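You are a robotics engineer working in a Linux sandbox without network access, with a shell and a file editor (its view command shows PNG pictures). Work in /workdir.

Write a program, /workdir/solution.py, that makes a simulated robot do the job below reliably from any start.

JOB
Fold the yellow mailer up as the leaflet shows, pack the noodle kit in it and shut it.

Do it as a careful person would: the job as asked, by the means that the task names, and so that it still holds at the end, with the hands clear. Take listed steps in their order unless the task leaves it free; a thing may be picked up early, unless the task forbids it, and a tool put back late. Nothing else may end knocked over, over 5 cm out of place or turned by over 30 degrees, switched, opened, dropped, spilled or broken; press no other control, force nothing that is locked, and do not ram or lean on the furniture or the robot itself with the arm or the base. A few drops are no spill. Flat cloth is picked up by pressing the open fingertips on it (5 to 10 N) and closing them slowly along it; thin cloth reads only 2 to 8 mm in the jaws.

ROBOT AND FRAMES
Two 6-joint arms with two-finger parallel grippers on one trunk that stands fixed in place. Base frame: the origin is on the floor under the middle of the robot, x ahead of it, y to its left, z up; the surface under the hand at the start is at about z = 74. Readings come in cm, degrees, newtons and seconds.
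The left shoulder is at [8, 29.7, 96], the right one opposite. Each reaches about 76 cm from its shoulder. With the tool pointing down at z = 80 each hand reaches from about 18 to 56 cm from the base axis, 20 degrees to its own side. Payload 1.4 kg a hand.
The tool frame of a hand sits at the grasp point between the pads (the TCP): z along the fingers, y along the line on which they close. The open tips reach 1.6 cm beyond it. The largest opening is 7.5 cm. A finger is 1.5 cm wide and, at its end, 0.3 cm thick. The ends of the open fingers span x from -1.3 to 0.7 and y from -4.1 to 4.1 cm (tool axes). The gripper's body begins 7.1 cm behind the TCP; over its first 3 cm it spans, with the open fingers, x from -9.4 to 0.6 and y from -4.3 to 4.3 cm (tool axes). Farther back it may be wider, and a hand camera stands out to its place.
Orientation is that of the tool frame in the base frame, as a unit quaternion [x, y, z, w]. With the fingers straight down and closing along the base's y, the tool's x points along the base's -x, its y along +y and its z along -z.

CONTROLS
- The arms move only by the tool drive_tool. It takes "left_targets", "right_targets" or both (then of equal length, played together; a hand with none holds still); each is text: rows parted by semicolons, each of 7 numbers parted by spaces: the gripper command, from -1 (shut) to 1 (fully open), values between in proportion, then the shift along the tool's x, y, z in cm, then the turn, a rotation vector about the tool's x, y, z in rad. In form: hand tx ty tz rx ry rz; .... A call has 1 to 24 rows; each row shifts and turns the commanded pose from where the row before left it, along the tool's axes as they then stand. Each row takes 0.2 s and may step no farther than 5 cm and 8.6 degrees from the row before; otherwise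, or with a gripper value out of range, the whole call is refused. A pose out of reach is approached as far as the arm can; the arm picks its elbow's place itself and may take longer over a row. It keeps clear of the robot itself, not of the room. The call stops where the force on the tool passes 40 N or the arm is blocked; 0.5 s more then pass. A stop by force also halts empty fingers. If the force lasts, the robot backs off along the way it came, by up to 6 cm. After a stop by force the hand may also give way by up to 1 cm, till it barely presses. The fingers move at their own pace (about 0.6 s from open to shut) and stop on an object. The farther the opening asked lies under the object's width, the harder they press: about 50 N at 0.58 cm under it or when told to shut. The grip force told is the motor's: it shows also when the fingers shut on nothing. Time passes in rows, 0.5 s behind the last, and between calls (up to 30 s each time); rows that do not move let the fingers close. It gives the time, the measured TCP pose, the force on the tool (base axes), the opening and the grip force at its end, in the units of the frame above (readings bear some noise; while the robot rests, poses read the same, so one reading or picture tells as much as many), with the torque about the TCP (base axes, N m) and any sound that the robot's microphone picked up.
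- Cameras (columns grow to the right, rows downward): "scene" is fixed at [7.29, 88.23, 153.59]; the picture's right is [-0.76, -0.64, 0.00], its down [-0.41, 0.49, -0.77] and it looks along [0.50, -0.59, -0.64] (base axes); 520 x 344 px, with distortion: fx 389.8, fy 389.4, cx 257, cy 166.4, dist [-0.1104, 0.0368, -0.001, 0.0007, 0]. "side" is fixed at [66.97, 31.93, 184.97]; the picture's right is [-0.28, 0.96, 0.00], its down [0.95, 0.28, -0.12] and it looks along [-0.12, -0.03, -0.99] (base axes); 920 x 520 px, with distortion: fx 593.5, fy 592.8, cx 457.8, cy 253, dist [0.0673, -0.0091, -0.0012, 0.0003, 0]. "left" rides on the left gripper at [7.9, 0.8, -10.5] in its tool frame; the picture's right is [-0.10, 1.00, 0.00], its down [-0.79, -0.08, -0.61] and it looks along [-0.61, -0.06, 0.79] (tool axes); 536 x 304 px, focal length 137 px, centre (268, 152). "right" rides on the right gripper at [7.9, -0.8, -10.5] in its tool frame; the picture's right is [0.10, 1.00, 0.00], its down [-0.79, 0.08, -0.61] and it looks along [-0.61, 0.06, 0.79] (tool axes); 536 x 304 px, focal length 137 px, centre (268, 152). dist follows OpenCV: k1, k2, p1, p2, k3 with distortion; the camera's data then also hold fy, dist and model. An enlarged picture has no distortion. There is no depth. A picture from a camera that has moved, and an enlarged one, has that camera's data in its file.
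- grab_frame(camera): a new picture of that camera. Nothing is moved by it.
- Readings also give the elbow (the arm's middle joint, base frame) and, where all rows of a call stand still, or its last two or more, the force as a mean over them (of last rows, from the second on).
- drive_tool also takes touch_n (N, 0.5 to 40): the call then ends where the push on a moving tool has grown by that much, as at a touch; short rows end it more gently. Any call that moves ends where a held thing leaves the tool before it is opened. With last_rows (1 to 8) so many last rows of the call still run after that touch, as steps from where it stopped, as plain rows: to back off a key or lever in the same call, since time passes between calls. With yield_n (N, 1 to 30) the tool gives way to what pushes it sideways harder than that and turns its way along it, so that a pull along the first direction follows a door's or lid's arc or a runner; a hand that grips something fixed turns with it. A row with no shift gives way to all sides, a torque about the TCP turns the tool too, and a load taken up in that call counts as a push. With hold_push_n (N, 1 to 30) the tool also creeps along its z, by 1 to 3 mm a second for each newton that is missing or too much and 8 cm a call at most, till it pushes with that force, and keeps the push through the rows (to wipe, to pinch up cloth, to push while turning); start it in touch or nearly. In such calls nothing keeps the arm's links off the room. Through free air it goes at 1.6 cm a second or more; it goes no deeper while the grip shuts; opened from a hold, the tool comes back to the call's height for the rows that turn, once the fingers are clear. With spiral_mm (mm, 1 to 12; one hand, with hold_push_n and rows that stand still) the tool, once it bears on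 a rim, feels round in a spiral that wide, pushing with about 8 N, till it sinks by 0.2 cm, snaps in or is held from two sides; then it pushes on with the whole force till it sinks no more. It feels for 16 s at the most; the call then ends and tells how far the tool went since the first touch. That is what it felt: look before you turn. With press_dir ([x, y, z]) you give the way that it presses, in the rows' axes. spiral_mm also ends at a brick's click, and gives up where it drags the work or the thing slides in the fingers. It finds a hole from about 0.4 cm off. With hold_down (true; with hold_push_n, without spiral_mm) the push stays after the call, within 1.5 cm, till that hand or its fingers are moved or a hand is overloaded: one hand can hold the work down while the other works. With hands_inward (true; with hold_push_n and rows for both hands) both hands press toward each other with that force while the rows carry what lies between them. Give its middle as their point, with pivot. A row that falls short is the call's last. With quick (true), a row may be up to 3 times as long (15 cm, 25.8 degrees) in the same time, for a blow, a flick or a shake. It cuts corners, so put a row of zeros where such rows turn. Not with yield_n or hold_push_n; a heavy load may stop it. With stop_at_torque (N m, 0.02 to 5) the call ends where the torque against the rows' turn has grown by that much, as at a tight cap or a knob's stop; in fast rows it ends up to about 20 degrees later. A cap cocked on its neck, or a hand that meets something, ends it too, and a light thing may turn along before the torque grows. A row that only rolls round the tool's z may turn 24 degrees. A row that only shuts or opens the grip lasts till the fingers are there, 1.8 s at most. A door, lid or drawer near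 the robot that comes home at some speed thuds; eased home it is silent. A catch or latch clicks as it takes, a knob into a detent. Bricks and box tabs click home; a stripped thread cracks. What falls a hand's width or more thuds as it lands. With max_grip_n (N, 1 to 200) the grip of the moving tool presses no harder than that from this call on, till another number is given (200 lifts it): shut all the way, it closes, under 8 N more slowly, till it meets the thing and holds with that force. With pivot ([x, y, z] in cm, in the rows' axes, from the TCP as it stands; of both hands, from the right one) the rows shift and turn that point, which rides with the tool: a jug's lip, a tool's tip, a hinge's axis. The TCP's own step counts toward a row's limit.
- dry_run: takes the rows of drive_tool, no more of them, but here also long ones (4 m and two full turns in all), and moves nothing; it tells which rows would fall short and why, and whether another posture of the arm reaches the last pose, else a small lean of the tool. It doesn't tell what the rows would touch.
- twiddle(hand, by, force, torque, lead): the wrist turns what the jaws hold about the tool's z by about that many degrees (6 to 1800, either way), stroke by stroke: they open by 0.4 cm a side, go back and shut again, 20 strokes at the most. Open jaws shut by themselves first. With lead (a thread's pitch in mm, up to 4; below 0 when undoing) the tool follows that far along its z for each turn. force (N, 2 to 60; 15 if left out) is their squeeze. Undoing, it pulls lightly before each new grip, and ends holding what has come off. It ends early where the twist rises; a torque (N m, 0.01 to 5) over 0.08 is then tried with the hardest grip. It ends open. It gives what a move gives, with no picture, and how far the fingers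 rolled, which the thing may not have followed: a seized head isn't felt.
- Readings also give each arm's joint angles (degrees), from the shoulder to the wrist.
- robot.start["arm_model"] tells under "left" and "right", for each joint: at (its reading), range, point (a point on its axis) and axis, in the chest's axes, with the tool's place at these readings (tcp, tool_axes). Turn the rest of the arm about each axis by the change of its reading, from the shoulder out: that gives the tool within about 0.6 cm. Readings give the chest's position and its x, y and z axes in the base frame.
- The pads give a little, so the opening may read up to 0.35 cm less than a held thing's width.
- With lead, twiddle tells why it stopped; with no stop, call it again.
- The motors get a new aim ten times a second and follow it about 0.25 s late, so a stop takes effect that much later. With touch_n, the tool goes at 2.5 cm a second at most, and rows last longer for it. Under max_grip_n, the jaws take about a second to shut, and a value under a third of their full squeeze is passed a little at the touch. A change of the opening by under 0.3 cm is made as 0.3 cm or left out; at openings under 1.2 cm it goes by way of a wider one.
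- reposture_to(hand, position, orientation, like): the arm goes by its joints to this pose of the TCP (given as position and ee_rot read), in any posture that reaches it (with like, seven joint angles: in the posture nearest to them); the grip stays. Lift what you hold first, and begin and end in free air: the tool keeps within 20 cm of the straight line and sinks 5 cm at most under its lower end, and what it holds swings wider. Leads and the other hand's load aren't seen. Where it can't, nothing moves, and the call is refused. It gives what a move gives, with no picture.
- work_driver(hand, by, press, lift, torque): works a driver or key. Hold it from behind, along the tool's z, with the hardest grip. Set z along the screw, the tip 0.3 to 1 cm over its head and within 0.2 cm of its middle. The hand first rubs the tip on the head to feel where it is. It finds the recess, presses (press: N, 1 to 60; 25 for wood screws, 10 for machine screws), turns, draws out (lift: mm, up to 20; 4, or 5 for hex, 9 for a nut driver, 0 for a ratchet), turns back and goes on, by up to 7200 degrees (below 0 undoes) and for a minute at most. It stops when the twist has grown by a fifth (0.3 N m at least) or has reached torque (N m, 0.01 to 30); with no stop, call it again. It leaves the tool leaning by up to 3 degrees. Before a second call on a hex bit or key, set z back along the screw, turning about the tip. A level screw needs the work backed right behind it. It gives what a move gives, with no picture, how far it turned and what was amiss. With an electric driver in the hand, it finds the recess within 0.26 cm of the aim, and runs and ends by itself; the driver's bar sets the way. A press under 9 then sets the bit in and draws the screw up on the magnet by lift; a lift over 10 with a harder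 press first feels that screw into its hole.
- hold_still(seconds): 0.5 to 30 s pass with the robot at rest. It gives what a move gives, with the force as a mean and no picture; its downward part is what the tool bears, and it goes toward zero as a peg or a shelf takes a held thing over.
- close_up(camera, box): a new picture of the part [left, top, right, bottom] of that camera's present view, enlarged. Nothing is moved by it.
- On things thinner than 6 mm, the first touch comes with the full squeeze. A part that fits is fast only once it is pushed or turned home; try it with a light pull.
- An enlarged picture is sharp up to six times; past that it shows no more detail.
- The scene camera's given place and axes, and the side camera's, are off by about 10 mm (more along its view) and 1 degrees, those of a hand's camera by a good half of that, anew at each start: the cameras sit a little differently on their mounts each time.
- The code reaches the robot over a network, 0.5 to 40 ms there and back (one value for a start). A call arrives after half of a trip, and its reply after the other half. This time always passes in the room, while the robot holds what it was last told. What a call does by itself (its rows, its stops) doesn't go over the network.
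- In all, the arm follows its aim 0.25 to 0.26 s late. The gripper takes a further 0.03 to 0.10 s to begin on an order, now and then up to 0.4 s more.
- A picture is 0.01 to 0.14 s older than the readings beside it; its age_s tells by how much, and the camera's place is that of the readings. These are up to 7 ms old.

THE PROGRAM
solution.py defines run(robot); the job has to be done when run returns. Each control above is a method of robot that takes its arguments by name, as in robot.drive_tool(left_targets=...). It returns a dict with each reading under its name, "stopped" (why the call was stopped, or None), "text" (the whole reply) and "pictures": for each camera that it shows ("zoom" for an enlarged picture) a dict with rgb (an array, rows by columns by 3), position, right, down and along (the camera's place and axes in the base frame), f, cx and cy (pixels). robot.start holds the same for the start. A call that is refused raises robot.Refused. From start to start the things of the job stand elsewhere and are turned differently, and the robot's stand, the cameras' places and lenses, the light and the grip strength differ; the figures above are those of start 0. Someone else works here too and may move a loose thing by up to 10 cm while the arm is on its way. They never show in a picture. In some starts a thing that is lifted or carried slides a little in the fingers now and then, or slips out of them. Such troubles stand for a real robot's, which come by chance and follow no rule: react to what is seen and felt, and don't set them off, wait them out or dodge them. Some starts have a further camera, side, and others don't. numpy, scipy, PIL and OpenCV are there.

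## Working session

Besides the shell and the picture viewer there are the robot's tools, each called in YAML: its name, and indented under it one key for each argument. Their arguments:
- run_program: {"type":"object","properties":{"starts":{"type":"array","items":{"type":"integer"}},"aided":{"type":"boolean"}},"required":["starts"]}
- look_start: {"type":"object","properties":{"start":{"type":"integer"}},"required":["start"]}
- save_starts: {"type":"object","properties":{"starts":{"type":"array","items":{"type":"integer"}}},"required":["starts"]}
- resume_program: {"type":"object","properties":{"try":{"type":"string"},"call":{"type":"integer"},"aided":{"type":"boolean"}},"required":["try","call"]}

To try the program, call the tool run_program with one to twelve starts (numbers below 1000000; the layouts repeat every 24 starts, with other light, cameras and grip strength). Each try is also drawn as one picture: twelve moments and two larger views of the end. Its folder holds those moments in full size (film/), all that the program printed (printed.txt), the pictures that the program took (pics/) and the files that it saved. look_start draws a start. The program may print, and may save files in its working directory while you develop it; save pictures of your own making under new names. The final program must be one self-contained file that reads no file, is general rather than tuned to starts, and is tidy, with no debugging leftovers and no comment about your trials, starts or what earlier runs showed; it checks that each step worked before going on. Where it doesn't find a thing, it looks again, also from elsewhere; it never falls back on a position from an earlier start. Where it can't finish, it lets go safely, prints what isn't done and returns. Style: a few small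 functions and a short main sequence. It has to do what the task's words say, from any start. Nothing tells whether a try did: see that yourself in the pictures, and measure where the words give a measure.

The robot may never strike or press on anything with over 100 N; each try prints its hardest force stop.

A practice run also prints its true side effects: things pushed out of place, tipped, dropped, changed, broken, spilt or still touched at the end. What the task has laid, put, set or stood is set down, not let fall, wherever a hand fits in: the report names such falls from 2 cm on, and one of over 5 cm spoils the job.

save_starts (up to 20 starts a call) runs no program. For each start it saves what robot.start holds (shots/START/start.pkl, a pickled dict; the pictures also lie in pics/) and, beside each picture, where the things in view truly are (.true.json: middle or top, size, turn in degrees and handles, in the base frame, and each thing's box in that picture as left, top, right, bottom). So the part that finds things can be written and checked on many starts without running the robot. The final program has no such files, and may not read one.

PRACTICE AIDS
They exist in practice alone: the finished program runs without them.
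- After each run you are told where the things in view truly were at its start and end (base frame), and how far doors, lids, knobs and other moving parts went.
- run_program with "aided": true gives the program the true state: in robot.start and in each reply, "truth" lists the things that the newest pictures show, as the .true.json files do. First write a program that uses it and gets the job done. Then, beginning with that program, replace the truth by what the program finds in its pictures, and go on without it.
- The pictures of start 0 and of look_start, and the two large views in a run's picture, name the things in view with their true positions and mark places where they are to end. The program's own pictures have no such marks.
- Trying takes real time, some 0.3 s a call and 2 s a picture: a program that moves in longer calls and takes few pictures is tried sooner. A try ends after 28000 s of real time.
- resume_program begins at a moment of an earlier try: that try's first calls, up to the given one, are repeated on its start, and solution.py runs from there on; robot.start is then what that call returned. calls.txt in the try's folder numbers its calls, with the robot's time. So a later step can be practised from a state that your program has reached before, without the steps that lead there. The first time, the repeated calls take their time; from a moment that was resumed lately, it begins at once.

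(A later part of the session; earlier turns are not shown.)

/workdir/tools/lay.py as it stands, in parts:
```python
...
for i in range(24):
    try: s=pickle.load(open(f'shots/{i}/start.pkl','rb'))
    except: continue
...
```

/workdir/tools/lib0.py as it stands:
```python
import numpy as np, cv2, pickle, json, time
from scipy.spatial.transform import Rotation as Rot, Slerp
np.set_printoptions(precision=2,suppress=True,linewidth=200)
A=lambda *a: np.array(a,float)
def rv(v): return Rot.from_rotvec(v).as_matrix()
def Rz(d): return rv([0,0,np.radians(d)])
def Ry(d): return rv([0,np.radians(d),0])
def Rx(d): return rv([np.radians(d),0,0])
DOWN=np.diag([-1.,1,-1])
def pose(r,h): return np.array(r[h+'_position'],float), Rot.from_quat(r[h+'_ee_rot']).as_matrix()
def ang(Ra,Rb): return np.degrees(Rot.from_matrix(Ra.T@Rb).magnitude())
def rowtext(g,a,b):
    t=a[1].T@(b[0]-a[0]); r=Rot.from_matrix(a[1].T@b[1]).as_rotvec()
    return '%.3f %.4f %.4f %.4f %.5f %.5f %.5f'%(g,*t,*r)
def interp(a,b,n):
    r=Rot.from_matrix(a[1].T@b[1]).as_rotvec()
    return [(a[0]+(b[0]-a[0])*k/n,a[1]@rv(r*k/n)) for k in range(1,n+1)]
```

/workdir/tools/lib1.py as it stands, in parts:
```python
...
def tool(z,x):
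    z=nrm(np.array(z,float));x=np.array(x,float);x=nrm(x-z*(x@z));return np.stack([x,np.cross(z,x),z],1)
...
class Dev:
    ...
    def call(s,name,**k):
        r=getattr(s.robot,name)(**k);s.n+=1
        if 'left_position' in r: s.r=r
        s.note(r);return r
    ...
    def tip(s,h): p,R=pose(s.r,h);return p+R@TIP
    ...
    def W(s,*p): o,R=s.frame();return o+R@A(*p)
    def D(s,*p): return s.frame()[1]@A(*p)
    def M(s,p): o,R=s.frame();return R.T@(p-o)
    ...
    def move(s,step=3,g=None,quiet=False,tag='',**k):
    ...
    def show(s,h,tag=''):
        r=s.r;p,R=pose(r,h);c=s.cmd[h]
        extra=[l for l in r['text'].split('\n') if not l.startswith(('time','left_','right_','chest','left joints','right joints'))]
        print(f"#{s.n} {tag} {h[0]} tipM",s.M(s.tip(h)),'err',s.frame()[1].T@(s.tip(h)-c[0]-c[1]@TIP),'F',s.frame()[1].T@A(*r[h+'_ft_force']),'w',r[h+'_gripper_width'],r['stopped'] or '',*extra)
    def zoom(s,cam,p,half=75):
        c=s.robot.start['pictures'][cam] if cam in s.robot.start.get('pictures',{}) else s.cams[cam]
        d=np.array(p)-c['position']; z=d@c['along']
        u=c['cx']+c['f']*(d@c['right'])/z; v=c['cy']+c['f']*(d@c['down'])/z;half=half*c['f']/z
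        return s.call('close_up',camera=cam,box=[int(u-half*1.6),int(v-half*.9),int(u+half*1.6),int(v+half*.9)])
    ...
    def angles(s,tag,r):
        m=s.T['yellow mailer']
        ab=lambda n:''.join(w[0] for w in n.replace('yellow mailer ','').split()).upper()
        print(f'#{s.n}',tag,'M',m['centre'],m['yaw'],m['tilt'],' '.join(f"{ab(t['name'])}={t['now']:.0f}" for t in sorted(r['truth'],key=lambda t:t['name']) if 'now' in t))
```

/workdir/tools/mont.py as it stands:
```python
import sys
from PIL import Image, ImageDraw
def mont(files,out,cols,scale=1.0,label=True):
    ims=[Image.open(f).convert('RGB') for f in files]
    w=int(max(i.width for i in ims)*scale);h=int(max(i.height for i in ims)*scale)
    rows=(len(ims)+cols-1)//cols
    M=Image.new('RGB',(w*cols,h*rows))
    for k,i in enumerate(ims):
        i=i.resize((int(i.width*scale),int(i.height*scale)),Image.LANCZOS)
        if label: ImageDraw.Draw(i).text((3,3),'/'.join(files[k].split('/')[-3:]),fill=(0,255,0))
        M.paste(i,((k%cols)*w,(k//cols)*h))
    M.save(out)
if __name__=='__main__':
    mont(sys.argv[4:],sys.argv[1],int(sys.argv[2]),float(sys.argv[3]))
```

View /workdir/v/a.png

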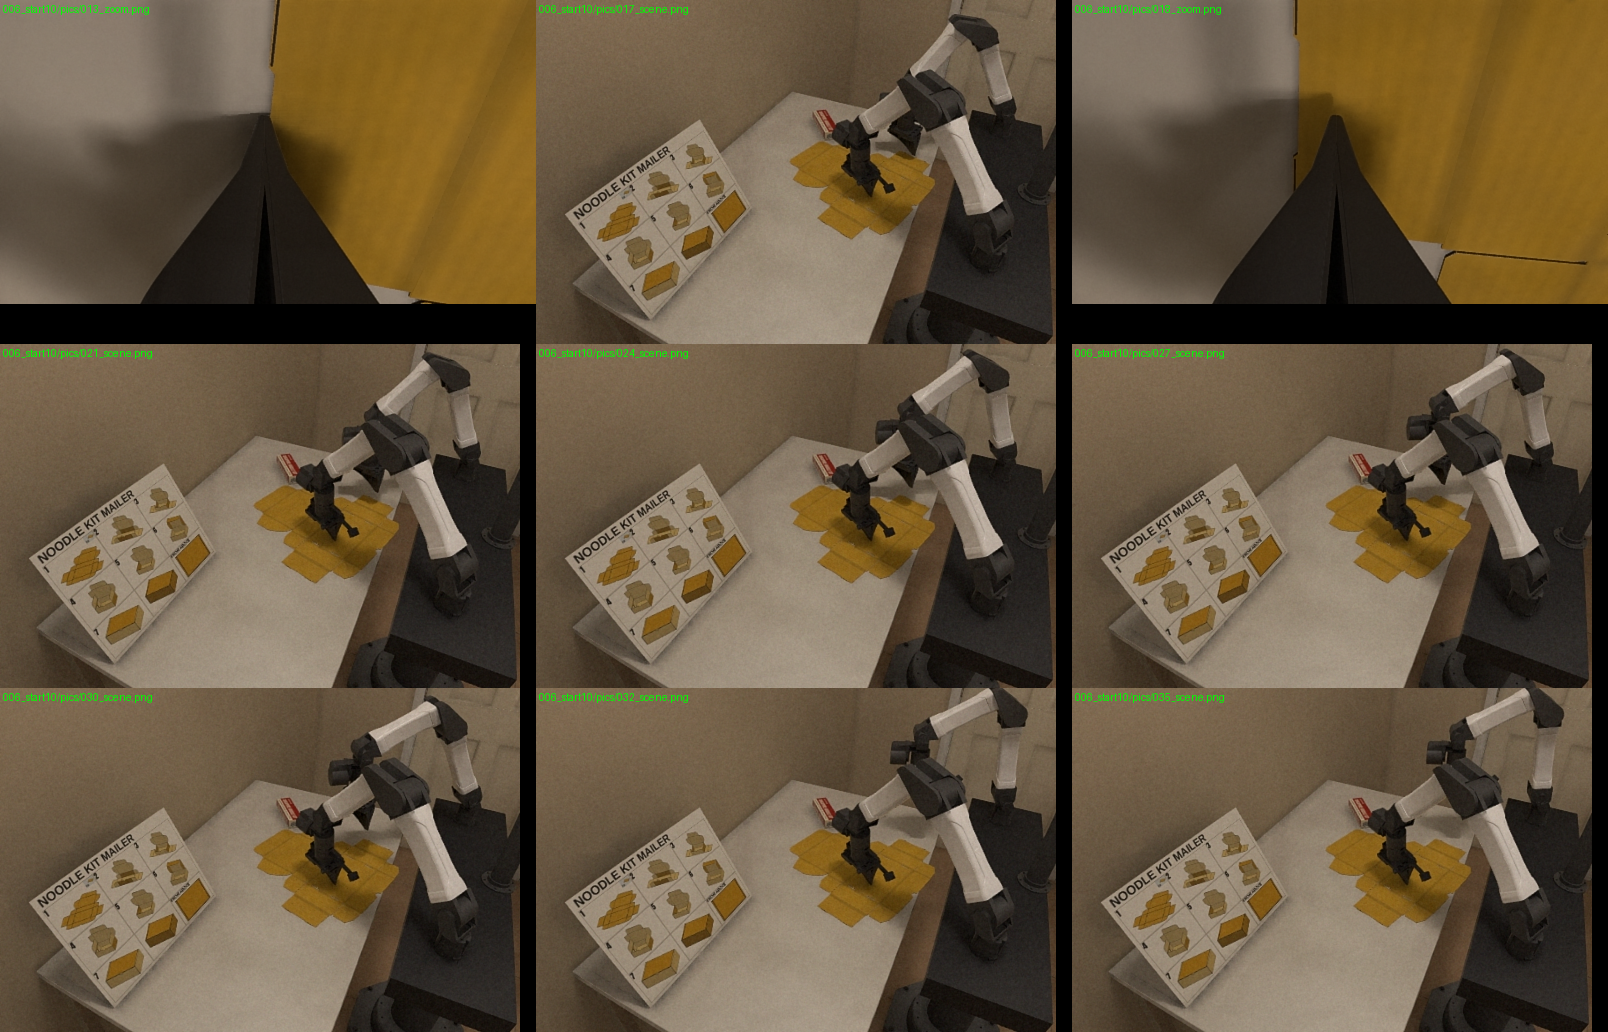

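```bash
cd /workdir; cat >> tools/lib1.py <<'E'
_LOG=open('log.txt','w')
def print(*a):
    _LOG.write(' '.join(str(x) for x in a)+'\n');_LOG.flush()
def touch(d,h,p,R,z0=1.2,thr=3.5,lo=-1.5):
    """step down till force; returns cmd z at about zero force"""
    d.move(**{h:[(d.W(p[0],p[1],z0),R)]},quiet=True,step=2)
    f0=d.r[h+'_ft_force'][2];z=z0
    while z>lo:
        z-=.2;d.move(**{h:[(d.W(p[0],p[1],z),R)]},quiet=True)
        f=d.r[h+'_ft_force'][2]-f0
        if f>thr: break
    return z+(f-2)/28
E
cat > exp.py <<'E'
def run(robot):
    d=Dev(robot)
    RL=tool(d.D(0.3,0.1,-1),[-1,0.6,0])
    d.move(left=[(d.W(-4,0,10),RL)],g=-1)
    d.move(left=[(d.W(-4,0,2),RL),(d.W(-4,0,-.5),RL)],step=1)
    V=[]
    for t in (15,30,45,58):
        t=np.radians(t);V.append(('closed side %d'%np.degrees(t),tool(d.D(-np.sin(t),0,-np.cos(t)),d.D(0,-1,0)),-1))
    for t in (20,35,50):
        t=np.radians(t);V.append(('half side %d'%np.degrees(t),tool(d.D(-np.sin(t),0,-np.cos(t)),d.D(0,-1,0)),0))
    for t in (0,10,25):
        t=np.radians(t);V.append(('straight %d'%np.degrees(t),tool(d.D(-np.sin(t),0,-np.cos(t)),d.D(-1,0,0)),-1))
    for name,R,g in V:
        off=A(0,0,0)
        if g>-1:
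            off=R[:,1]*(g+1)*3.75/2
            if off[2]>0: off=-off
        W0=d.W
        d.W=lambda *p:W0(*p)-off
        d.move(right=[(d.W(25,0,5),R)],g=g,quiet=True)
        z=touch(d,'right',(24.5,0),R)
        print('==',name,'z',z)
        d.move(right=[(d.W(20.5,0,z),R)],step=.7)
        d.call('close_up',camera='right',box=[200,100,340,200])
        d.move(right=[(d.W(20.5,0,z+.5),R)],step=.25)
        d.move(right=[(d.W(20.5,0,z+1.5),R)],step=.25)
        d.angles('',d.call('close_up',camera='right',box=[200,100,340,200]))
        d.move(right=[(d.W(25,0,3),R)],quiet=True)
        d.W=W0
E
cat tools/lib0.py tools/lib1.py exp.py > solution.py
```

```text
(no output)
```

run_program:
  starts: [10]
  aided: true

```text
start 10: the program ran to its end; ended at 132 s after 134 calls; force stops 11, the hardest at 48 N; side effects: none; picture: runs/007_start10/film.png
truly, at the start (base frame, cm): yellow mailer middle [37.1, 2.7, 74.1], turned -106.0 degrees; noodle kit middle [67.0, -23.2, 75.9], turned 130.0 degrees; yellow mailer inside top [37.5, 2.6, 74.2], turned -106.0 degrees; yellow mailer right inner wall middle [31.6, -16.9, 74.1], turned to 0.0 degrees (shut 90.0, open 0.0); yellow mailer right wall top middle [32.5, -13.7, 74.1], turned to 0.0 degrees (shut 90.0, open 0.0); yellow mailer right back ear middle [42.7, -12.7, 74.1], turned to 0.0 degrees (shut 90.0, open 0.0); yellow mailer right outer wall middle [33.4, -10.5, 74.1], turned to 0.0 degrees (shut 90.0, open 0.0); yellow mailer left front ear middle [31.5, 18.1, 74.1], turned to -0.0 degrees (shut 90.0, open 0.0); yellow mailer front wall middle [27.8, 5.3, 74.1], turned to 0.0 degrees (shut 90.0, open 0.0); yellow mailer left outer wall middle [40.8, 15.9, 74.1],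 turned to 0.0 degrees (shut 90.0, open 0.0); yellow mailer left wall top middle [41.7, 19.1, 74.1], turned to 0.0 degrees (shut 90.0, open 0.0); yellow mailer right lid wing middle [52.6, -14.3, 74.1], turned to 0.0 degrees (shut 90.0, open 0.0); yellow mailer left inner wall middle [42.6, 22.3, 74.1], turned to 0.0 degrees (shut 90.0, open 0.0); yellow mailer right front ear middle [24.3, -7.5, 74.1], turned to -0.0 degrees (shut 90.0, open 0.0); yellow mailer left back ear middle [49.9, 12.9, 74.1], turned to 0.0 degrees (shut 90.0, open 0.0); yellow mailer back wall middle [46.4, 0.1, 74.1], turned to -0.0 degrees (shut 90.0, open 0.0)
truly, at the end (base frame, cm): yellow mailer middle [41.8, 14.4, 74.1], turned -110.0 degrees; noodle kit middle [67.0, -23.2, 75.9], turned 130.0 degrees; yellow mailer inside top [42.2, 14.3, 74.2], turned -110.0 degrees; yellow mailer right outer wall middle [37.3, 1.5, 74.1], turned to 0.0 degrees (shut 90.0, open 0.0); yellow mailer right wall top middle [36.2, -1.7, 74.1], turned to -0.0 degrees (shut 90.0, open 0.0); yellow mailer right front ear middle [28.4, 5.1, 74.1], turned to 0.1 degrees (shut 90.0, open 0.0); yellow mailer front wall middle [32.7, 17.6, 74.1], turned to 0.2 degrees (shut 90.0, open 0.0); yellow mailer right back ear middle [46.4, -1.3, 74.1], turned to 0.0 degrees (shut 90.0, open 0.0); yellow mailer back wall middle [51.0, 11.2, 74.1], turned to -0.0 degrees (shut 90.0, open 0.0); yellow mailer right inner wall middle [35.1, -4.7, 74.1], turned to 0.0 degrees (shut 90.0, open 0.0); yellow mailer left outer wall middle [46.4, 27.3, 74.1], turned to 0.0 degrees (shut 90.0, open 0.0); yellow mailer right lid wing middle [56.2, -3.5, 74.1], turned to 0.1 degrees (shut 90.0, open 0.0); yellow mailer lid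 middle [60.0, 8.0, 74.1], turned to -0.0 degrees (shut 90.0, open 0.0); yellow mailer left front ear middle [37.3, 30.1, 74.1], turned to -0.0 degrees (shut 90.0, open 0.0); yellow mailer left back ear middle [55.3, 23.8, 74.1], turned to 0.0 degrees (shut 90.0, open 0.0); yellow mailer left wall top middle [47.5, 30.5, 74.1], turned to -0.0 degrees (shut 90.0, open 0.0)
truly, parts that move: yellow mailer right inner wall turns from 90 (shut) to 0 (open) degrees: 0 at the start, 0 to 0.1 on the way, 0 at the end; yellow mailer right wall top turns from 90 (shut) to 0 (open) degrees: 0 at the start, -0.1 to 0 on the way, -0 at the end; yellow mailer right back ear turns from 90 (shut) to 0 (open) degrees: 0 at the start, 0 to 0 on the way, 0 at the end; yellow mailer right outer wall turns from 90 (shut) to 0 (open) degrees: 0 at the start, 0 to 0.1 on the way, 0 at the end; yellow mailer left front ear turns from 90 (shut) to 0 (open) degrees: -0 at the start, -0 to -0 on the way, -0 at the end; yellow mailer front wall turns from 90 (shut) to 0 (open) degrees: 0 at the start, 0 to 0.2 on the way, 0.2 at the end; yellow mailer left outer wall turns from 90 (shut) to 0 (open) degrees: 0 at the start, 0 to 0 on the way, 0 at the end; yellow mailer left wall top turns from 90 (shut) to 0 (open) degrees: 0 at the start, 0 to 0 on the way, -0 at the end
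```

```bash
cd /workdir; D=$(ls -d runs/* | tail -1); cat $(find $D -name log.txt) | sed 's/BW.*RIW/RIW/'; python3 tools/mont.py v/a.png 4 .8 $(ls $D/pics/*.png | grep -v 000_)
```

```text
#1  l tipM [-3.83 -0.03 10.08] err [ 0.17 -0.03  0.08] F [ 0.83 -1.43 -0.7 ] w 0.0 
#2  l tipM [-3.85 -0.1   0.36] err [ 0.15 -0.1   0.86] F [-2.62 -0.65 15.4 ] w 0.0 
== closed side 14 z 0.08571428571428576
#11  r tipM [24.07 -0.28 -0.12] err [ 3.57 -0.28 -0.21] F [14.12  5.19 26.1 ] w 0.0 
#13  r tipM [22.53 -0.32  0.22] err [ 2.03 -0.32 -0.36] F [5.4  1.86 8.1 ] w 0.0 
#14  r tipM [20.71 -0.07  1.36] err [ 0.21 -0.07 -0.23] F [-0.77 -0.22 -0.7 ] w 0.0 
#15  M [37.1, 2.7, 74.1] -106.0 0 RIW=-0 ROW=0 RWT=-0
== closed side 29 z 0.15714285714285722
#25  r tipM [24.16 -0.35  0.21] err [ 0. -0. -0.] F [1.17 0.65 3.2 ] w 0.0 stopped in row 5 (right hand): the force on the tool passed its limit at 48 N (the readings are from after the stop); the commanded pose is now the measured one stops so far: 1, the hardest at 48 N stopped in row 5 (right hand): the force on the tool passed its limit at 48 N (the readings are from after the stop); the commanded pose is now the measured one
#27  r tipM [24.   -0.4   0.18] err [-0.  0.  0.] F [3.95 1.45 9.  ] w 0.0 stopped in row 13 (right hand): the force on the tool passed its limit at 43 N (the readings are from after the stop); the commanded pose is now the measured one stops so far: 2, the hardest at 48 N stopped in row 13 (right hand): the force on the tool passed its limit at 43 N (the readings are from after the stop); the commanded pose is now the measured one
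#28  r tipM [20.32 -0.15  1.57] err [-0.18 -0.15 -0.09] F [0.19 0.78 0.  ] w 0.0  stops so far: 2, the hardest at 48 N
#29  M [37.1, 2.7, 74.1] -106.0 0 RIW=-0 ROW=0 RWT=-0
== closed side 45 z 0.2678571428571429
#38  r tipM [23.1  -0.43  0.55] err [-0.41 -0.46  0.28] F [0.37 0.52 1.9 ] w 0.0  stops so far: 2, the hardest at 48 N
#40  r tipM [22.43  0.1   0.81] err [-0.36 -0.31  0.04] F [ 0.41  0.03 -1.  ] w 0.0  stops so far: 2, the hardest at 48 N
#41  r tipM [20.34 -0.39  1.82] err [-0.19 -0.29  0.05] F [ 0.01  0.95 -1.4 ] w 0.0  stops so far: 2, the hardest at 48 N
#42  M [39.0, 7.7, 74.1] -108.0 0 RIW=-0 ROW=0 RWT=0
== closed side 58 z 0.07142857142857148
#52  r tipM [23.26 -0.46  0.65] err [-0.43 -0.34  0.58] F [3.35 0.04 4.6 ] w 0.0  stops so far: 2, the hardest at 48 N
#54  r tipM [23.06 -0.45  0.92] err [-0.35 -0.33  0.35] F [ 0.8  -0.47  1.7 ] w 0.0  stops so far: 2, the hardest at 48 N
#55  r tipM [21.16 -0.02  1.53] err [-0.22 -0.27 -0.04] F [ 0.36 -0.4  -0.1 ] w 0.0  stops so far: 2, the hardest at 48 N
#56  M [41.8, 14.1, 74.1] -110.0 0 RIW=0 RLW=0 ROW=-0 RWT=0
== half side 20 z 0.2821428571428572
#66  r tipM [22.   -0.58  0.47] err [ 3.26 -0.46 -0.45] F [12.12  3.24 19.4 ] w 3.8  stops so far: 2, the hardest at 48 N
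#68  r tipM [19.15 -0.22  1.28] err [ 0.41 -0.1  -0.14] F [ 0.8  -0.45  1.1 ] w 3.7  stops so far: 2, the hardest at 48 N
#69  r tipM [18.63 -0.13  2.17] err [-0.11 -0.01 -0.25] F [-0.6  -0.11 -0.7 ] w 3.7  stops so far: 2, the hardest at 48 N
#70  M [41.8, 14.1, 74.1] -110.0 0 RIW=-0 RLW=0 ROW=0 RWT=-0
== half side 35 z 0.5285714285714287
#78  r tipM [22.55 -0.22  1.5 ] err [-0.  0.  0.] F [3.13 2.21 9.9 ] w 3.69 stopped in row 5 (right hand): the force on the tool passed its limit at 44 N (the readings are from after the stop); the commanded pose is now the measured one stops so far: 3, the hardest at 48 N stopped in row 5 (right hand): the force on the tool passed its limit at 44 N (the readings are from after the stop); the commanded pose is now the measured one
#80  r tipM [19.08 -0.15  2.11] err [ 0.02 -0.08  0.01] F [ 1.2  -0.95  0.1 ] w 3.7  stops so far: 3, the hardest at 48 N
#81  r tipM [18.91 -0.16  3.01] err [-0.06 -0.06 -0.09] F [-0.56 -0.52 -1.  ] w 3.7  stops so far: 3, the hardest at 48 N
#82  M [41.8, 14.2, 74.1] -110.0 0 RIW=-0 RLW=0 ROW=0 RWT=-0
== half side 50 z 0.6714285714285715
#89  r tipM [22.86 -0.12  2.24] err [-0.  0.  0.] F [0.81 0.4  2.  ] w 3.69 stopped in row 3 (right hand): the force on the tool passed its limit at 40 N (the readings are from after the stop); the commanded pose is now the measured one stops so far: 4, the hardest at 48 N stopped in row 3 (right hand): the force on the tool passed its limit at 40 N (the readings are from after the stop); the commanded pose is now the measured one
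#91  r tipM [19.52 -0.2   2.63] err [ 0.   -0.09  0.03] F [-0.2  -0.61  0.9 ] w 3.7  stops so far: 4, the hardest at 48 N
#92  r tipM [19.33 -0.26  3.57] err [ 0.03 -0.17 -0.04] F [-0.2   0.25 -0.2 ] w 3.7  stops so far: 4, the hardest at 48 N
#93  M [41.9, 14.4, 74.1] -110.0 0 RIW=0 RLW=0 ROW=0 RWT=-0
== straight 0 z 0.6964285714285715
#100  r tipM [23.82  0.71  0.64] err [ 3.32  0.71 -0.05] F [ 1.57 -0.81  6.8 ] w 0.0  right hand out of reach, approached as far as the arm can: row 1 (row 1: joint 6 at its end (1 is at the shoulder); short by 0.9 cm and 0.0 degrees) stops so far: 4, the hardest at 48 N
#102  r tipM [23.83  0.7   0.74] err [ 3.33  0.7  -0.45] F [-1.12  0.44 -1.1 ] w 0.0  stops so far: 4, the hardest at 48 N
#103  r tipM [23.93  0.62  1.72] err [ 3.43  0.62 -0.47] F [-0.62  0.84 -1.6 ] w 0.0  stops so far: 4, the hardest at 48 N
#104  M [41.8, 14.4, 74.1] -110.0 0 RIW=0 RLW=0 ROW=0 RWT=-0
== straight 10 z 1.0857142857142859
#109  r tipM [27.53  1.67  0.66] err [ 0. -0.  0.] F [ 7.33  0.2  15.9 ] w 0.0 stopped in row 3 (right hand): the force on the tool passed its limit at 43 N (the readings are from after the stop); the commanded pose is now the measured one stops so far: 5, the hardest at 48 N stopped in row 3 (right hand): the force on the tool passed its limit at 43 N (the readings are from after the stop); the commanded pose is now the measured one
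#112  r tipM [27.18  1.66  0.42] err [ 6.68  1.66 -1.16] F [14.82  0.87 27.  ] w 0.0  right hand out of reach, approached as far as the arm can: row 4 (row 4: joint 6 at its end (1 is at the shoulder); short by 0.5 cm and 1.0 degrees) stops so far: 5, the hardest at 48 N
#113  r tipM [25.37  1.61  1.69] err [ 4.88  1.25 -0.9 ] F [0.27 0.42 0.5 ] w 0.0  stops so far: 5, the hardest at 48 N
#114  M [41.8, 14.4, 74.1] -110.0 0 RIW=0 RLW=0 ROW=0 RWT=-0
== straight 25 z -0.667857142857143
#128  r tipM [28.1   1.74  0.9 ] err [ 0. -0. -0.] F [ 6.8  1.2 12.4] w 0.0 stopped in row 2 (right hand): the force on the tool passed its limit at 40 N (the readings are from after the stop); the commanded pose is now the measured one right hand out of reach, approached as far as the arm can: row 1 (row 1: joint 6 at its end (1 is at the shoulder); short by 0.5 cm and 0.0 degrees) stops so far: 11, the hardest at 48 N stopped in row 2 (right hand): the force on the tool passed its limit at 40 N (the readings are from after the stop); the commanded pose is now the measured one
#131  r tipM [28.04  1.69  0.76] err [7.54 1.69 0.93] F [19.59  2.02 27.8 ] w 0.0  right hand out of reach, approached as far as the arm can: row 2 (row 2: joint 6 at its end (1 is at the shoulder); short by 0.4 cm and 0.0 degrees) stops so far: 11, the hardest at 48 N
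#132  r tipM [27.77  1.66  1.14] err [7.27 1.66 0.3 ] F [ 0.2  -0.25 -1.3 ] w 0.0  stops so far: 11, the hardest at 48 N
#133  M [41.8, 14.4, 74.1] -110.0 0 RIW=0 RLW=0 ROW=0 RWT=-0
```

View /workdir/v/a.png

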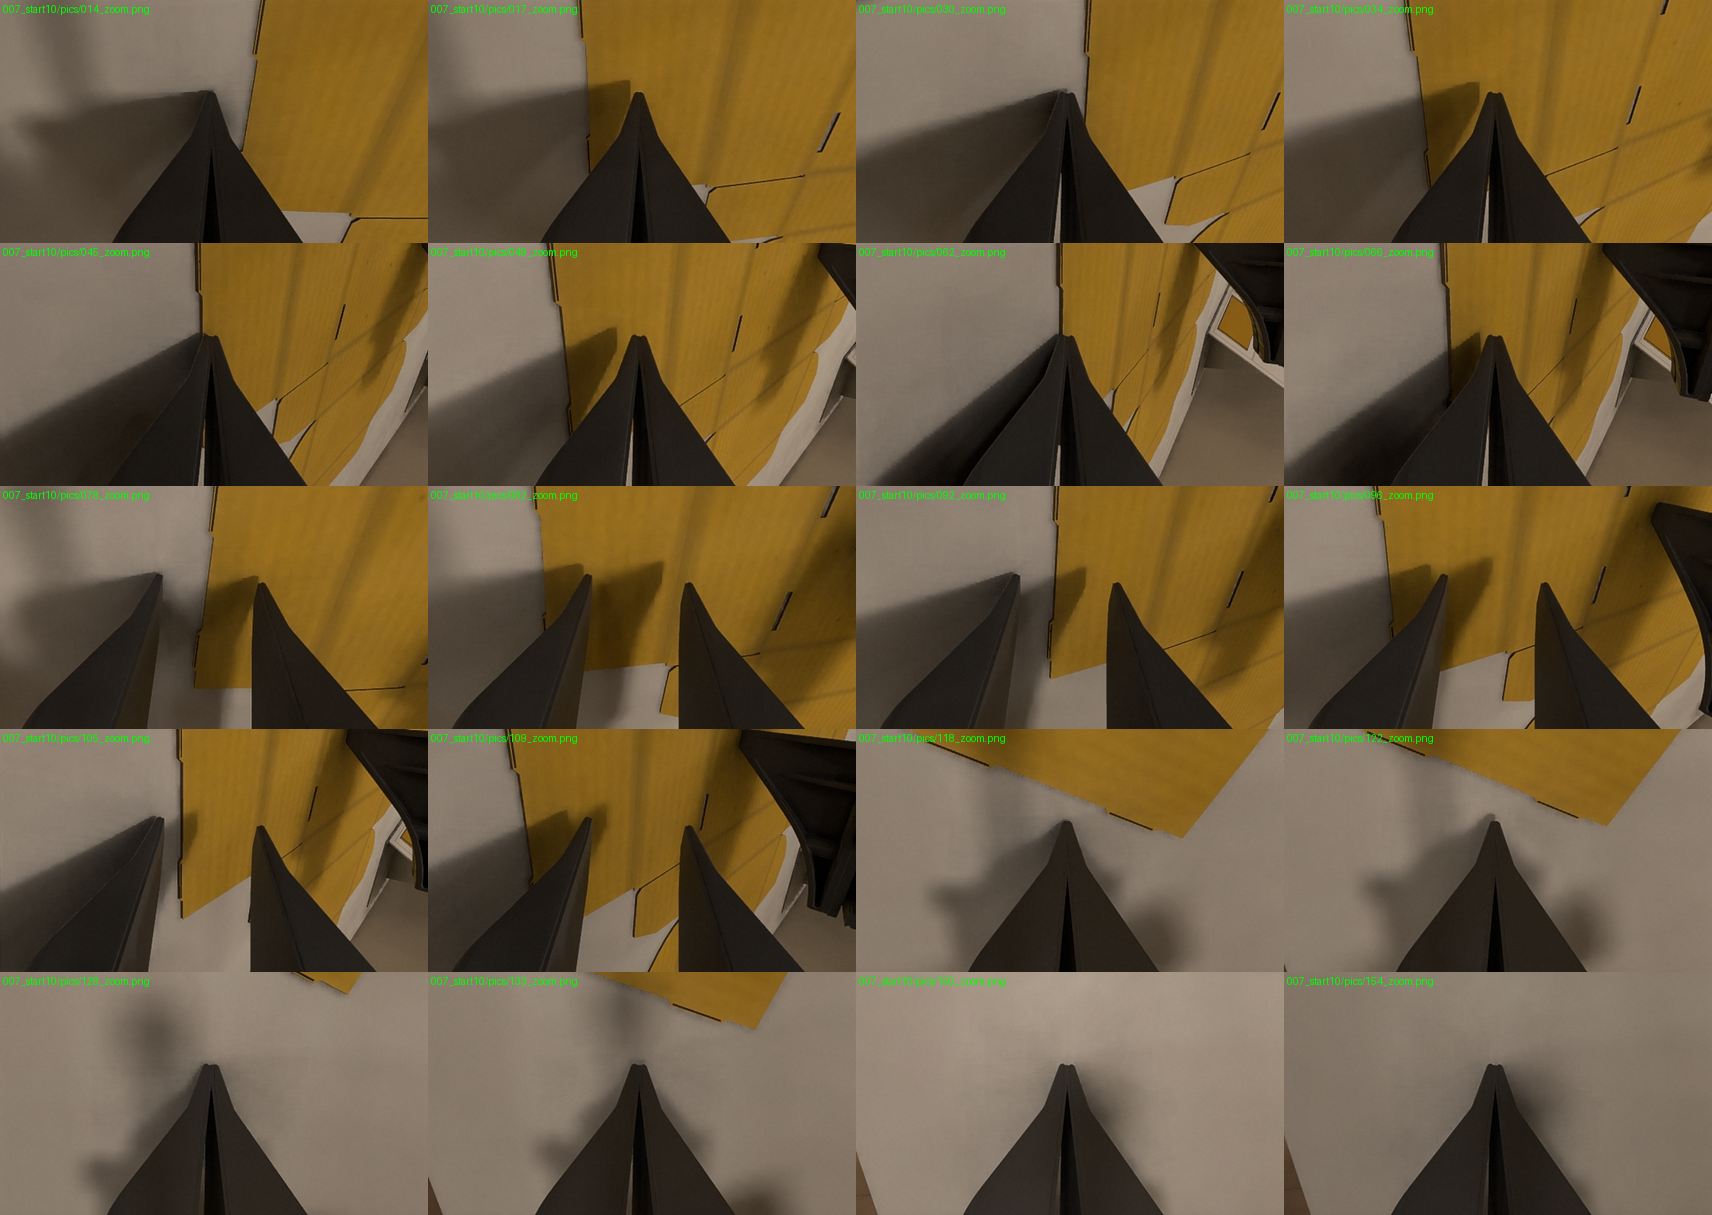

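```bash
cd /workdir; cat > tools/top.py <<'E'
import json,numpy as np,cv2,pickle
from PIL import Image
def proj(c,P):
    d=P-c['position'];z=d@c['along'];x=d@c['right']/z;y=d@c['down']/z
    if 'dist' in c:
        k1,k2,p1,p2,k3=c['dist'];r=x*x+y*y;q=1+k1*r+k2*r*r
        x,y=x*q+2*p1*x*y+p2*(r+2*x*x),y*q+p1*(r+2*y*y)+2*p2*x*y
    return c['cx']+c['f']*x-.5,c['cy']+c.get('fy',c['f'])*y-.5
s=2.6
Y,X=np.meshgrid(np.arange(100*s,-65*s,-1)/s,np.arange(115*s,5*s,-1)/s)
P=np.stack([X,Y,np.full(X.shape,74.)],-1)
ims=[]
for i in range(20):
    c=pickle.load(open(f'shots/{i}/start.pkl','rb'))['pictures']['side']
    u,v=proj(c,P);o=cv2.remap(c['rgb'],u.astype('f4'),v.astype('f4'),cv2.INTER_LINEAR)
    for x in(30,50,70): cv2.line(o,(0,int((115-x)*s)),(999,int((115-x)*s)),(0,0,255),1)
    for y in(-30,0,30): cv2.line(o,(int((100-y)*s),0),(int((100-y)*s),999),(0,0,255),1)
    cv2.putText(o,str(i),(3,15),0,.5,(0,255,0));ims.append(o)
Image.fromarray(np.vstack([np.hstack(ims[k:k+4]) for k in range(0,20,4)])).save('v/a.png')
E
python3 tools/top.py
```

```text
(no output)
```

View /workdir/v/a.png

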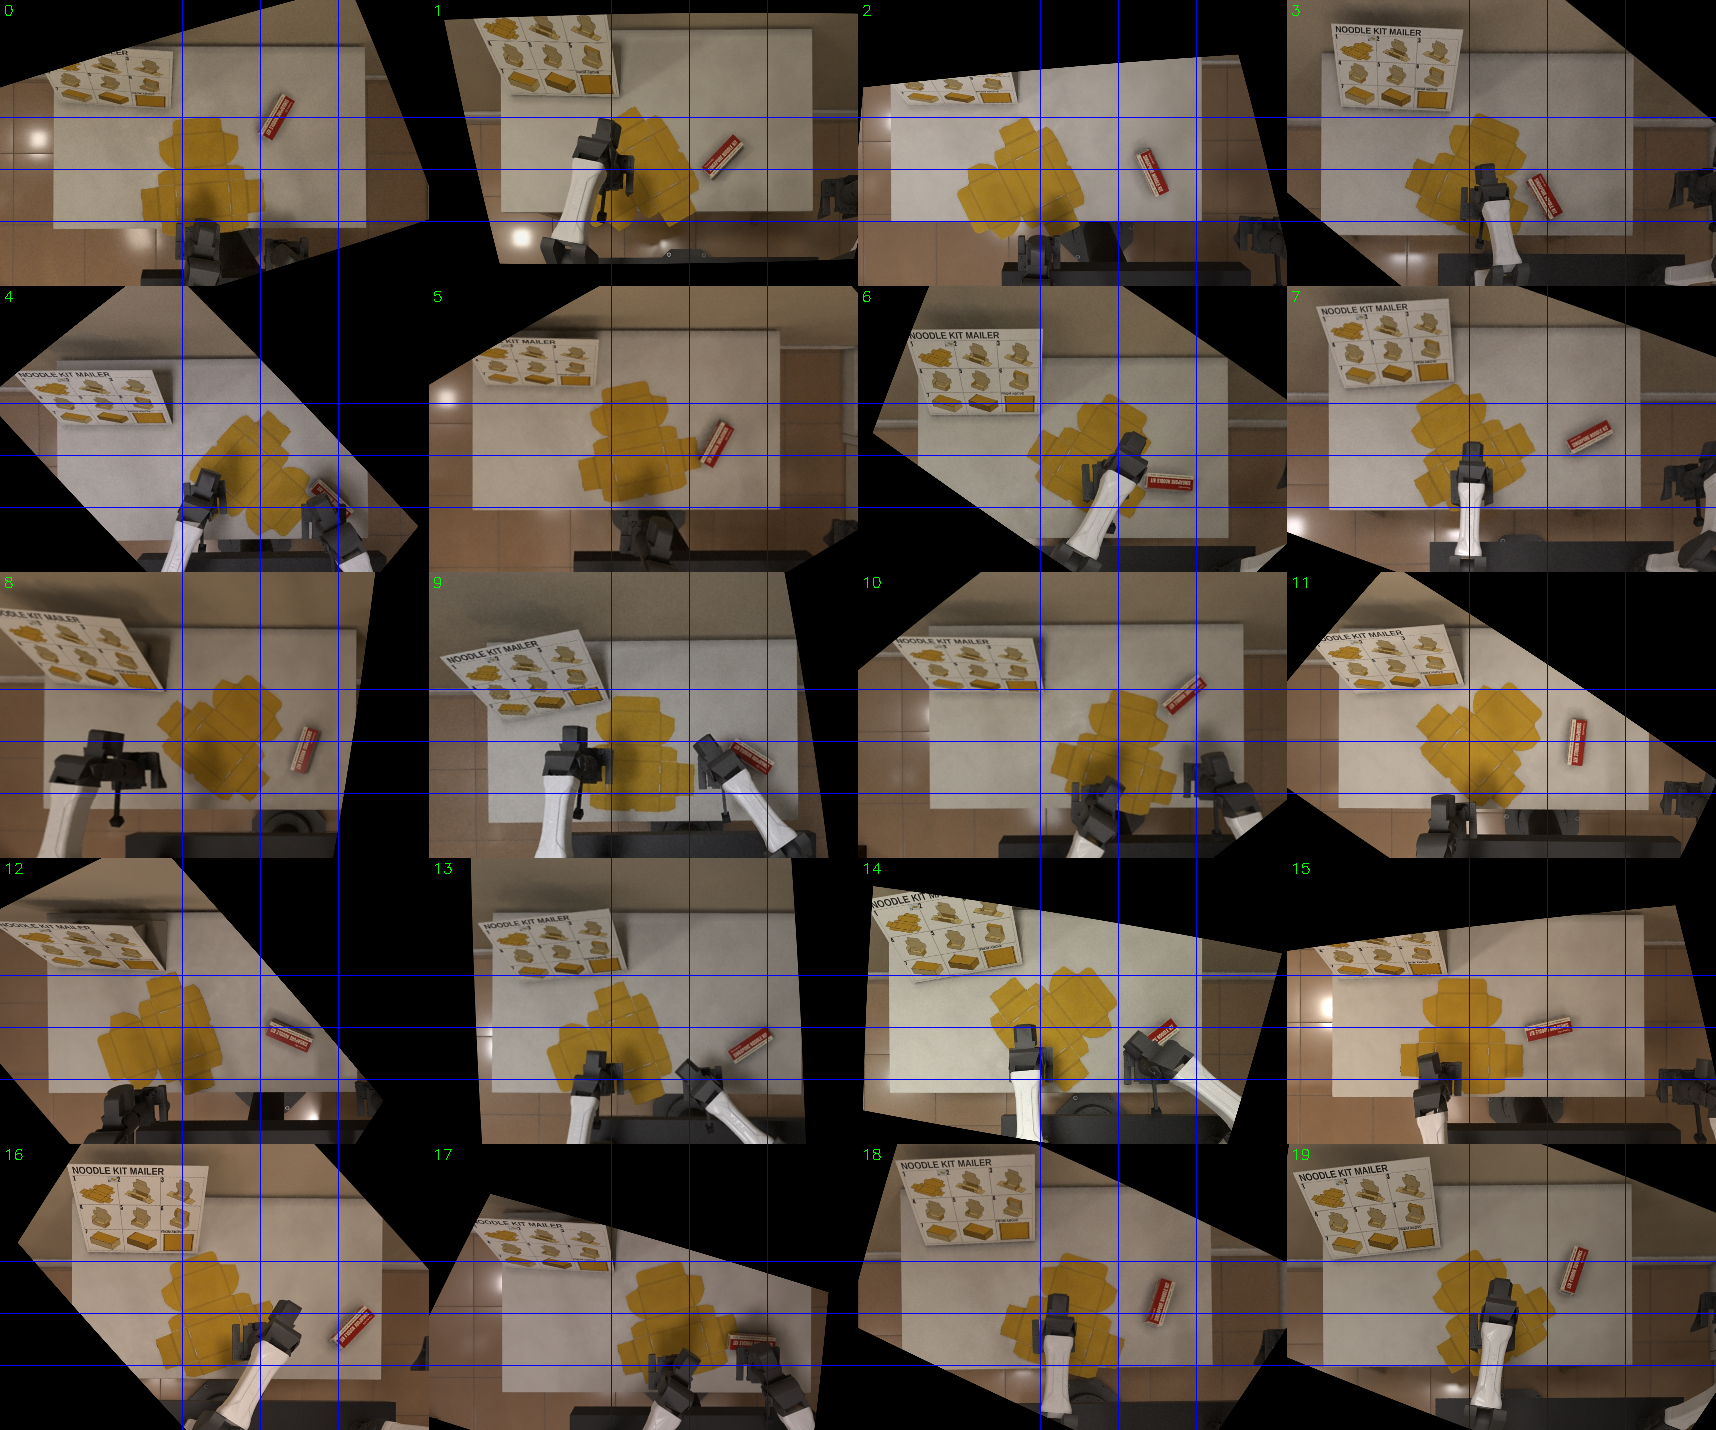

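```bash
cd /workdir; sed -i "s/if not l.startswith(('time',/if not l.startswith(('stops so','stopped in','time',/" tools/lib1.py; cat > exp.py <<'E'
def run(robot):
    d=Dev(robot)
    RL=tool(d.D(0.3,0.1,-1),[-1,0.6,0])
    d.move(left=[(d.W(-4,0,10),RL)],g=-1)
    d.move(left=[(d.W(-4,0,2),RL),(d.W(-4,0,-.8),RL)],step=1)
    V=[]
    for t,g in ((10,0),(20,0),(35,0),(50,0),(0,-1),(15,-1),(30,-1)):
        t=np.radians(t);V.append(('g%d side %d'%(g,np.degrees(t)),tool(d.D(-np.sin(t),0,-np.cos(t)),d.D(0,-1,0)),g))
    for name,R,g in V:
        off=A(0,0,0)
        if g>-1:
            off=R[:,1]*(g+1)*3.75/2
            if off@d.D(1,0,0)<0: off=-off
        W0=d.W;M0=d.M
        d.W=lambda *p:W0(*p)-off
        d.M=lambda p:M0(p+off)
        d.move(right=[(d.W(25,0,5),R)],g=g,quiet=True)
        z=touch(d,'right',(24.5,0),R)
        print('==',name,'z',z)
        z+=.45
        for k in range(10):
            d.move(right=[(d.W(24,0,z+.6),R),(d.W(24,0,z),R)],step=1,quiet=True)
            d.move(right=[(d.W(21,0,z),R)],step=.5,quiet=True)
            if d.M(d.tip('right'))[0]>22: break
            z-=.06
        d.show('right','try %d'%k)
        d.move(right=[(d.W(20.5,0,z),R)],step=.5)
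        for dz in (.2,.4,.7,1.2,2):
            d.move(right=[(d.W(20.5,0,z+dz),R)],step=.1)
            if dz in(.4,2): d.angles('',d.call('close_up',camera='right',box=[220,120,320,180]))
        d.move(right=[(d.W(25,0,3),R)],quiet=True)
        d.W=W0;d.M=M0
E
cat tools/lib0.py tools/lib1.py exp.py > solution.py
```

```text
(no output)
```

run_program:
  starts: [10]
  aided: true

```text
start 10: the program ran to its end; ended at 246 s after 195 calls; force stops 1, the hardest at 40 N; side effects: kit is still touched; picture: runs/008_start10/film.png
truly, at the start (base frame, cm): yellow mailer middle [37.1, 2.7, 74.1], turned -106.0 degrees; noodle kit middle [67.0, -23.2, 75.9], turned 130.0 degrees; yellow mailer inside top [37.5, 2.6, 74.2], turned -106.0 degrees; yellow mailer right inner wall middle [31.6, -16.9, 74.1], turned to 0.0 degrees (shut 90.0, open 0.0); yellow mailer right wall top middle [32.5, -13.7, 74.1], turned to 0.0 degrees (shut 90.0, open 0.0); yellow mailer right back ear middle [42.7, -12.7, 74.1], turned to 0.0 degrees (shut 90.0, open 0.0); yellow mailer right outer wall middle [33.4, -10.5, 74.1], turned to 0.0 degrees (shut 90.0, open 0.0); yellow mailer left front ear middle [31.5, 18.1, 74.1], turned to -0.0 degrees (shut 90.0, open 0.0); yellow mailer front wall middle [27.8, 5.3, 74.1], turned to 0.0 degrees (shut 90.0, open 0.0); yellow mailer left outer wall middle [40.8, 15.9, 74.1], turned to 0.0 degrees (shut 90.0, open 0.0); yellow mailer left wall top middle [41.7, 19.1, 74.1], turned to 0.0 degrees (shut 90.0, open 0.0); yellow mailer right lid wing middle [52.6, -14.3, 74.1], turned to 0.0 degrees (shut 90.0, open 0.0); yellow mailer left inner wall middle [42.6, 22.3, 74.1], turned to 0.0 degrees (shut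 90.0, open 0.0); yellow mailer right front ear middle [24.3, -7.5, 74.1], turned to -0.0 degrees (shut 90.0, open 0.0); yellow mailer left back ear middle [49.9, 12.9, 74.1], turned to 0.0 degrees (shut 90.0, open 0.0); yellow mailer back wall middle [46.4, 0.1, 74.1], turned to -0.0 degrees (shut 90.0, open 0.0)
truly, at the end (base frame, cm): yellow mailer middle [39.4, 11.8, 74.1], turned -107.0 degrees; noodle kit middle [67.0, -23.2, 75.9], turned 130.0 degrees; yellow mailer inside top [39.8, 11.7, 74.2], turned -107.0 degrees; yellow mailer right inner wall middle [33.3, -7.6, 74.1], turned to 0.1 degrees (shut 90.0, open 0.0); yellow mailer right wall top middle [34.3, -4.5, 74.1], turned to -0.1 degrees (shut 90.0, open 0.0); yellow mailer front wall middle [30.2, 14.7, 74.1], turned to 0.2 degrees (shut 90.0, open 0.0); yellow mailer back wall middle [48.7, 8.9, 74.1], turned to 0.0 degrees (shut 90.0, open 0.0); yellow mailer right outer wall middle [35.3, -1.3, 74.1], turned to 0.0 degrees (shut 90.0, open 0.0); yellow mailer right front ear middle [26.3, 1.9, 74.1], turned to 0.2 degrees (shut 90.0, open 0.0); yellow mailer right back ear middle [44.5, -3.8, 74.1], turned to 0.0 degrees (shut 90.0, open 0.0); yellow mailer left outer wall middle [43.5, 24.8, 74.1], turned to 0.0 degrees (shut 90.0, open 0.0); yellow mailer left front ear middle [34.3, 27.3, 74.1], turned to 0.2 degrees (shut 90.0, open 0.0); yellow mailer left back ear middle [52.5, 21.6, 74.1], turned to 0.2 degrees (shut 90.0, open 0.0); yellow mailer left wall top middle [44.5, 28.0, 74.1], turned to -0.0 degrees (shut 90.0, open 0.0); yellow mailer lid middle [57.8, 6.0, 74.1], turned to -0.0 degrees (shut 90.0, open 0.0); yellow mailer right lid wing middle [54.4, -5.6, 74.1], turned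 to 0.2 degrees (shut 90.0, open 0.0)
truly, parts that move: yellow mailer right inner wall turns from 90 (shut) to 0 (open) degrees: 0 at the start, 0 to 2.9 on the way, 0.1 at the end; yellow mailer right wall top turns from 90 (shut) to 0 (open) degrees: 0 at the start, -0.1 to 3 on the way, -0.1 at the end; yellow mailer right back ear turns from 90 (shut) to 0 (open) degrees: 0 at the start, 0 to 0 on the way, 0 at the end; yellow mailer right outer wall turns from 90 (shut) to 0 (open) degrees: 0 at the start, 0 to 1.7 on the way, 0 at the end; yellow mailer left front ear turns from 90 (shut) to 0 (open) degrees: -0 at the start, -0 to 0.2 on the way, 0.2 at the end; yellow mailer front wall turns from 90 (shut) to 0 (open) degrees: 0 at the start, 0 to 0.2 on the way, 0.2 at the end; yellow mailer left outer wall turns from 90 (shut) to 0 (open) degrees: 0 at the start, 0 to 0.1 on the way, 0 at the end; yellow mailer left wall top turns from 90 (shut) to 0 (open) degrees: 0 at the start, 0 to 0 on the way, -0 at the end
```

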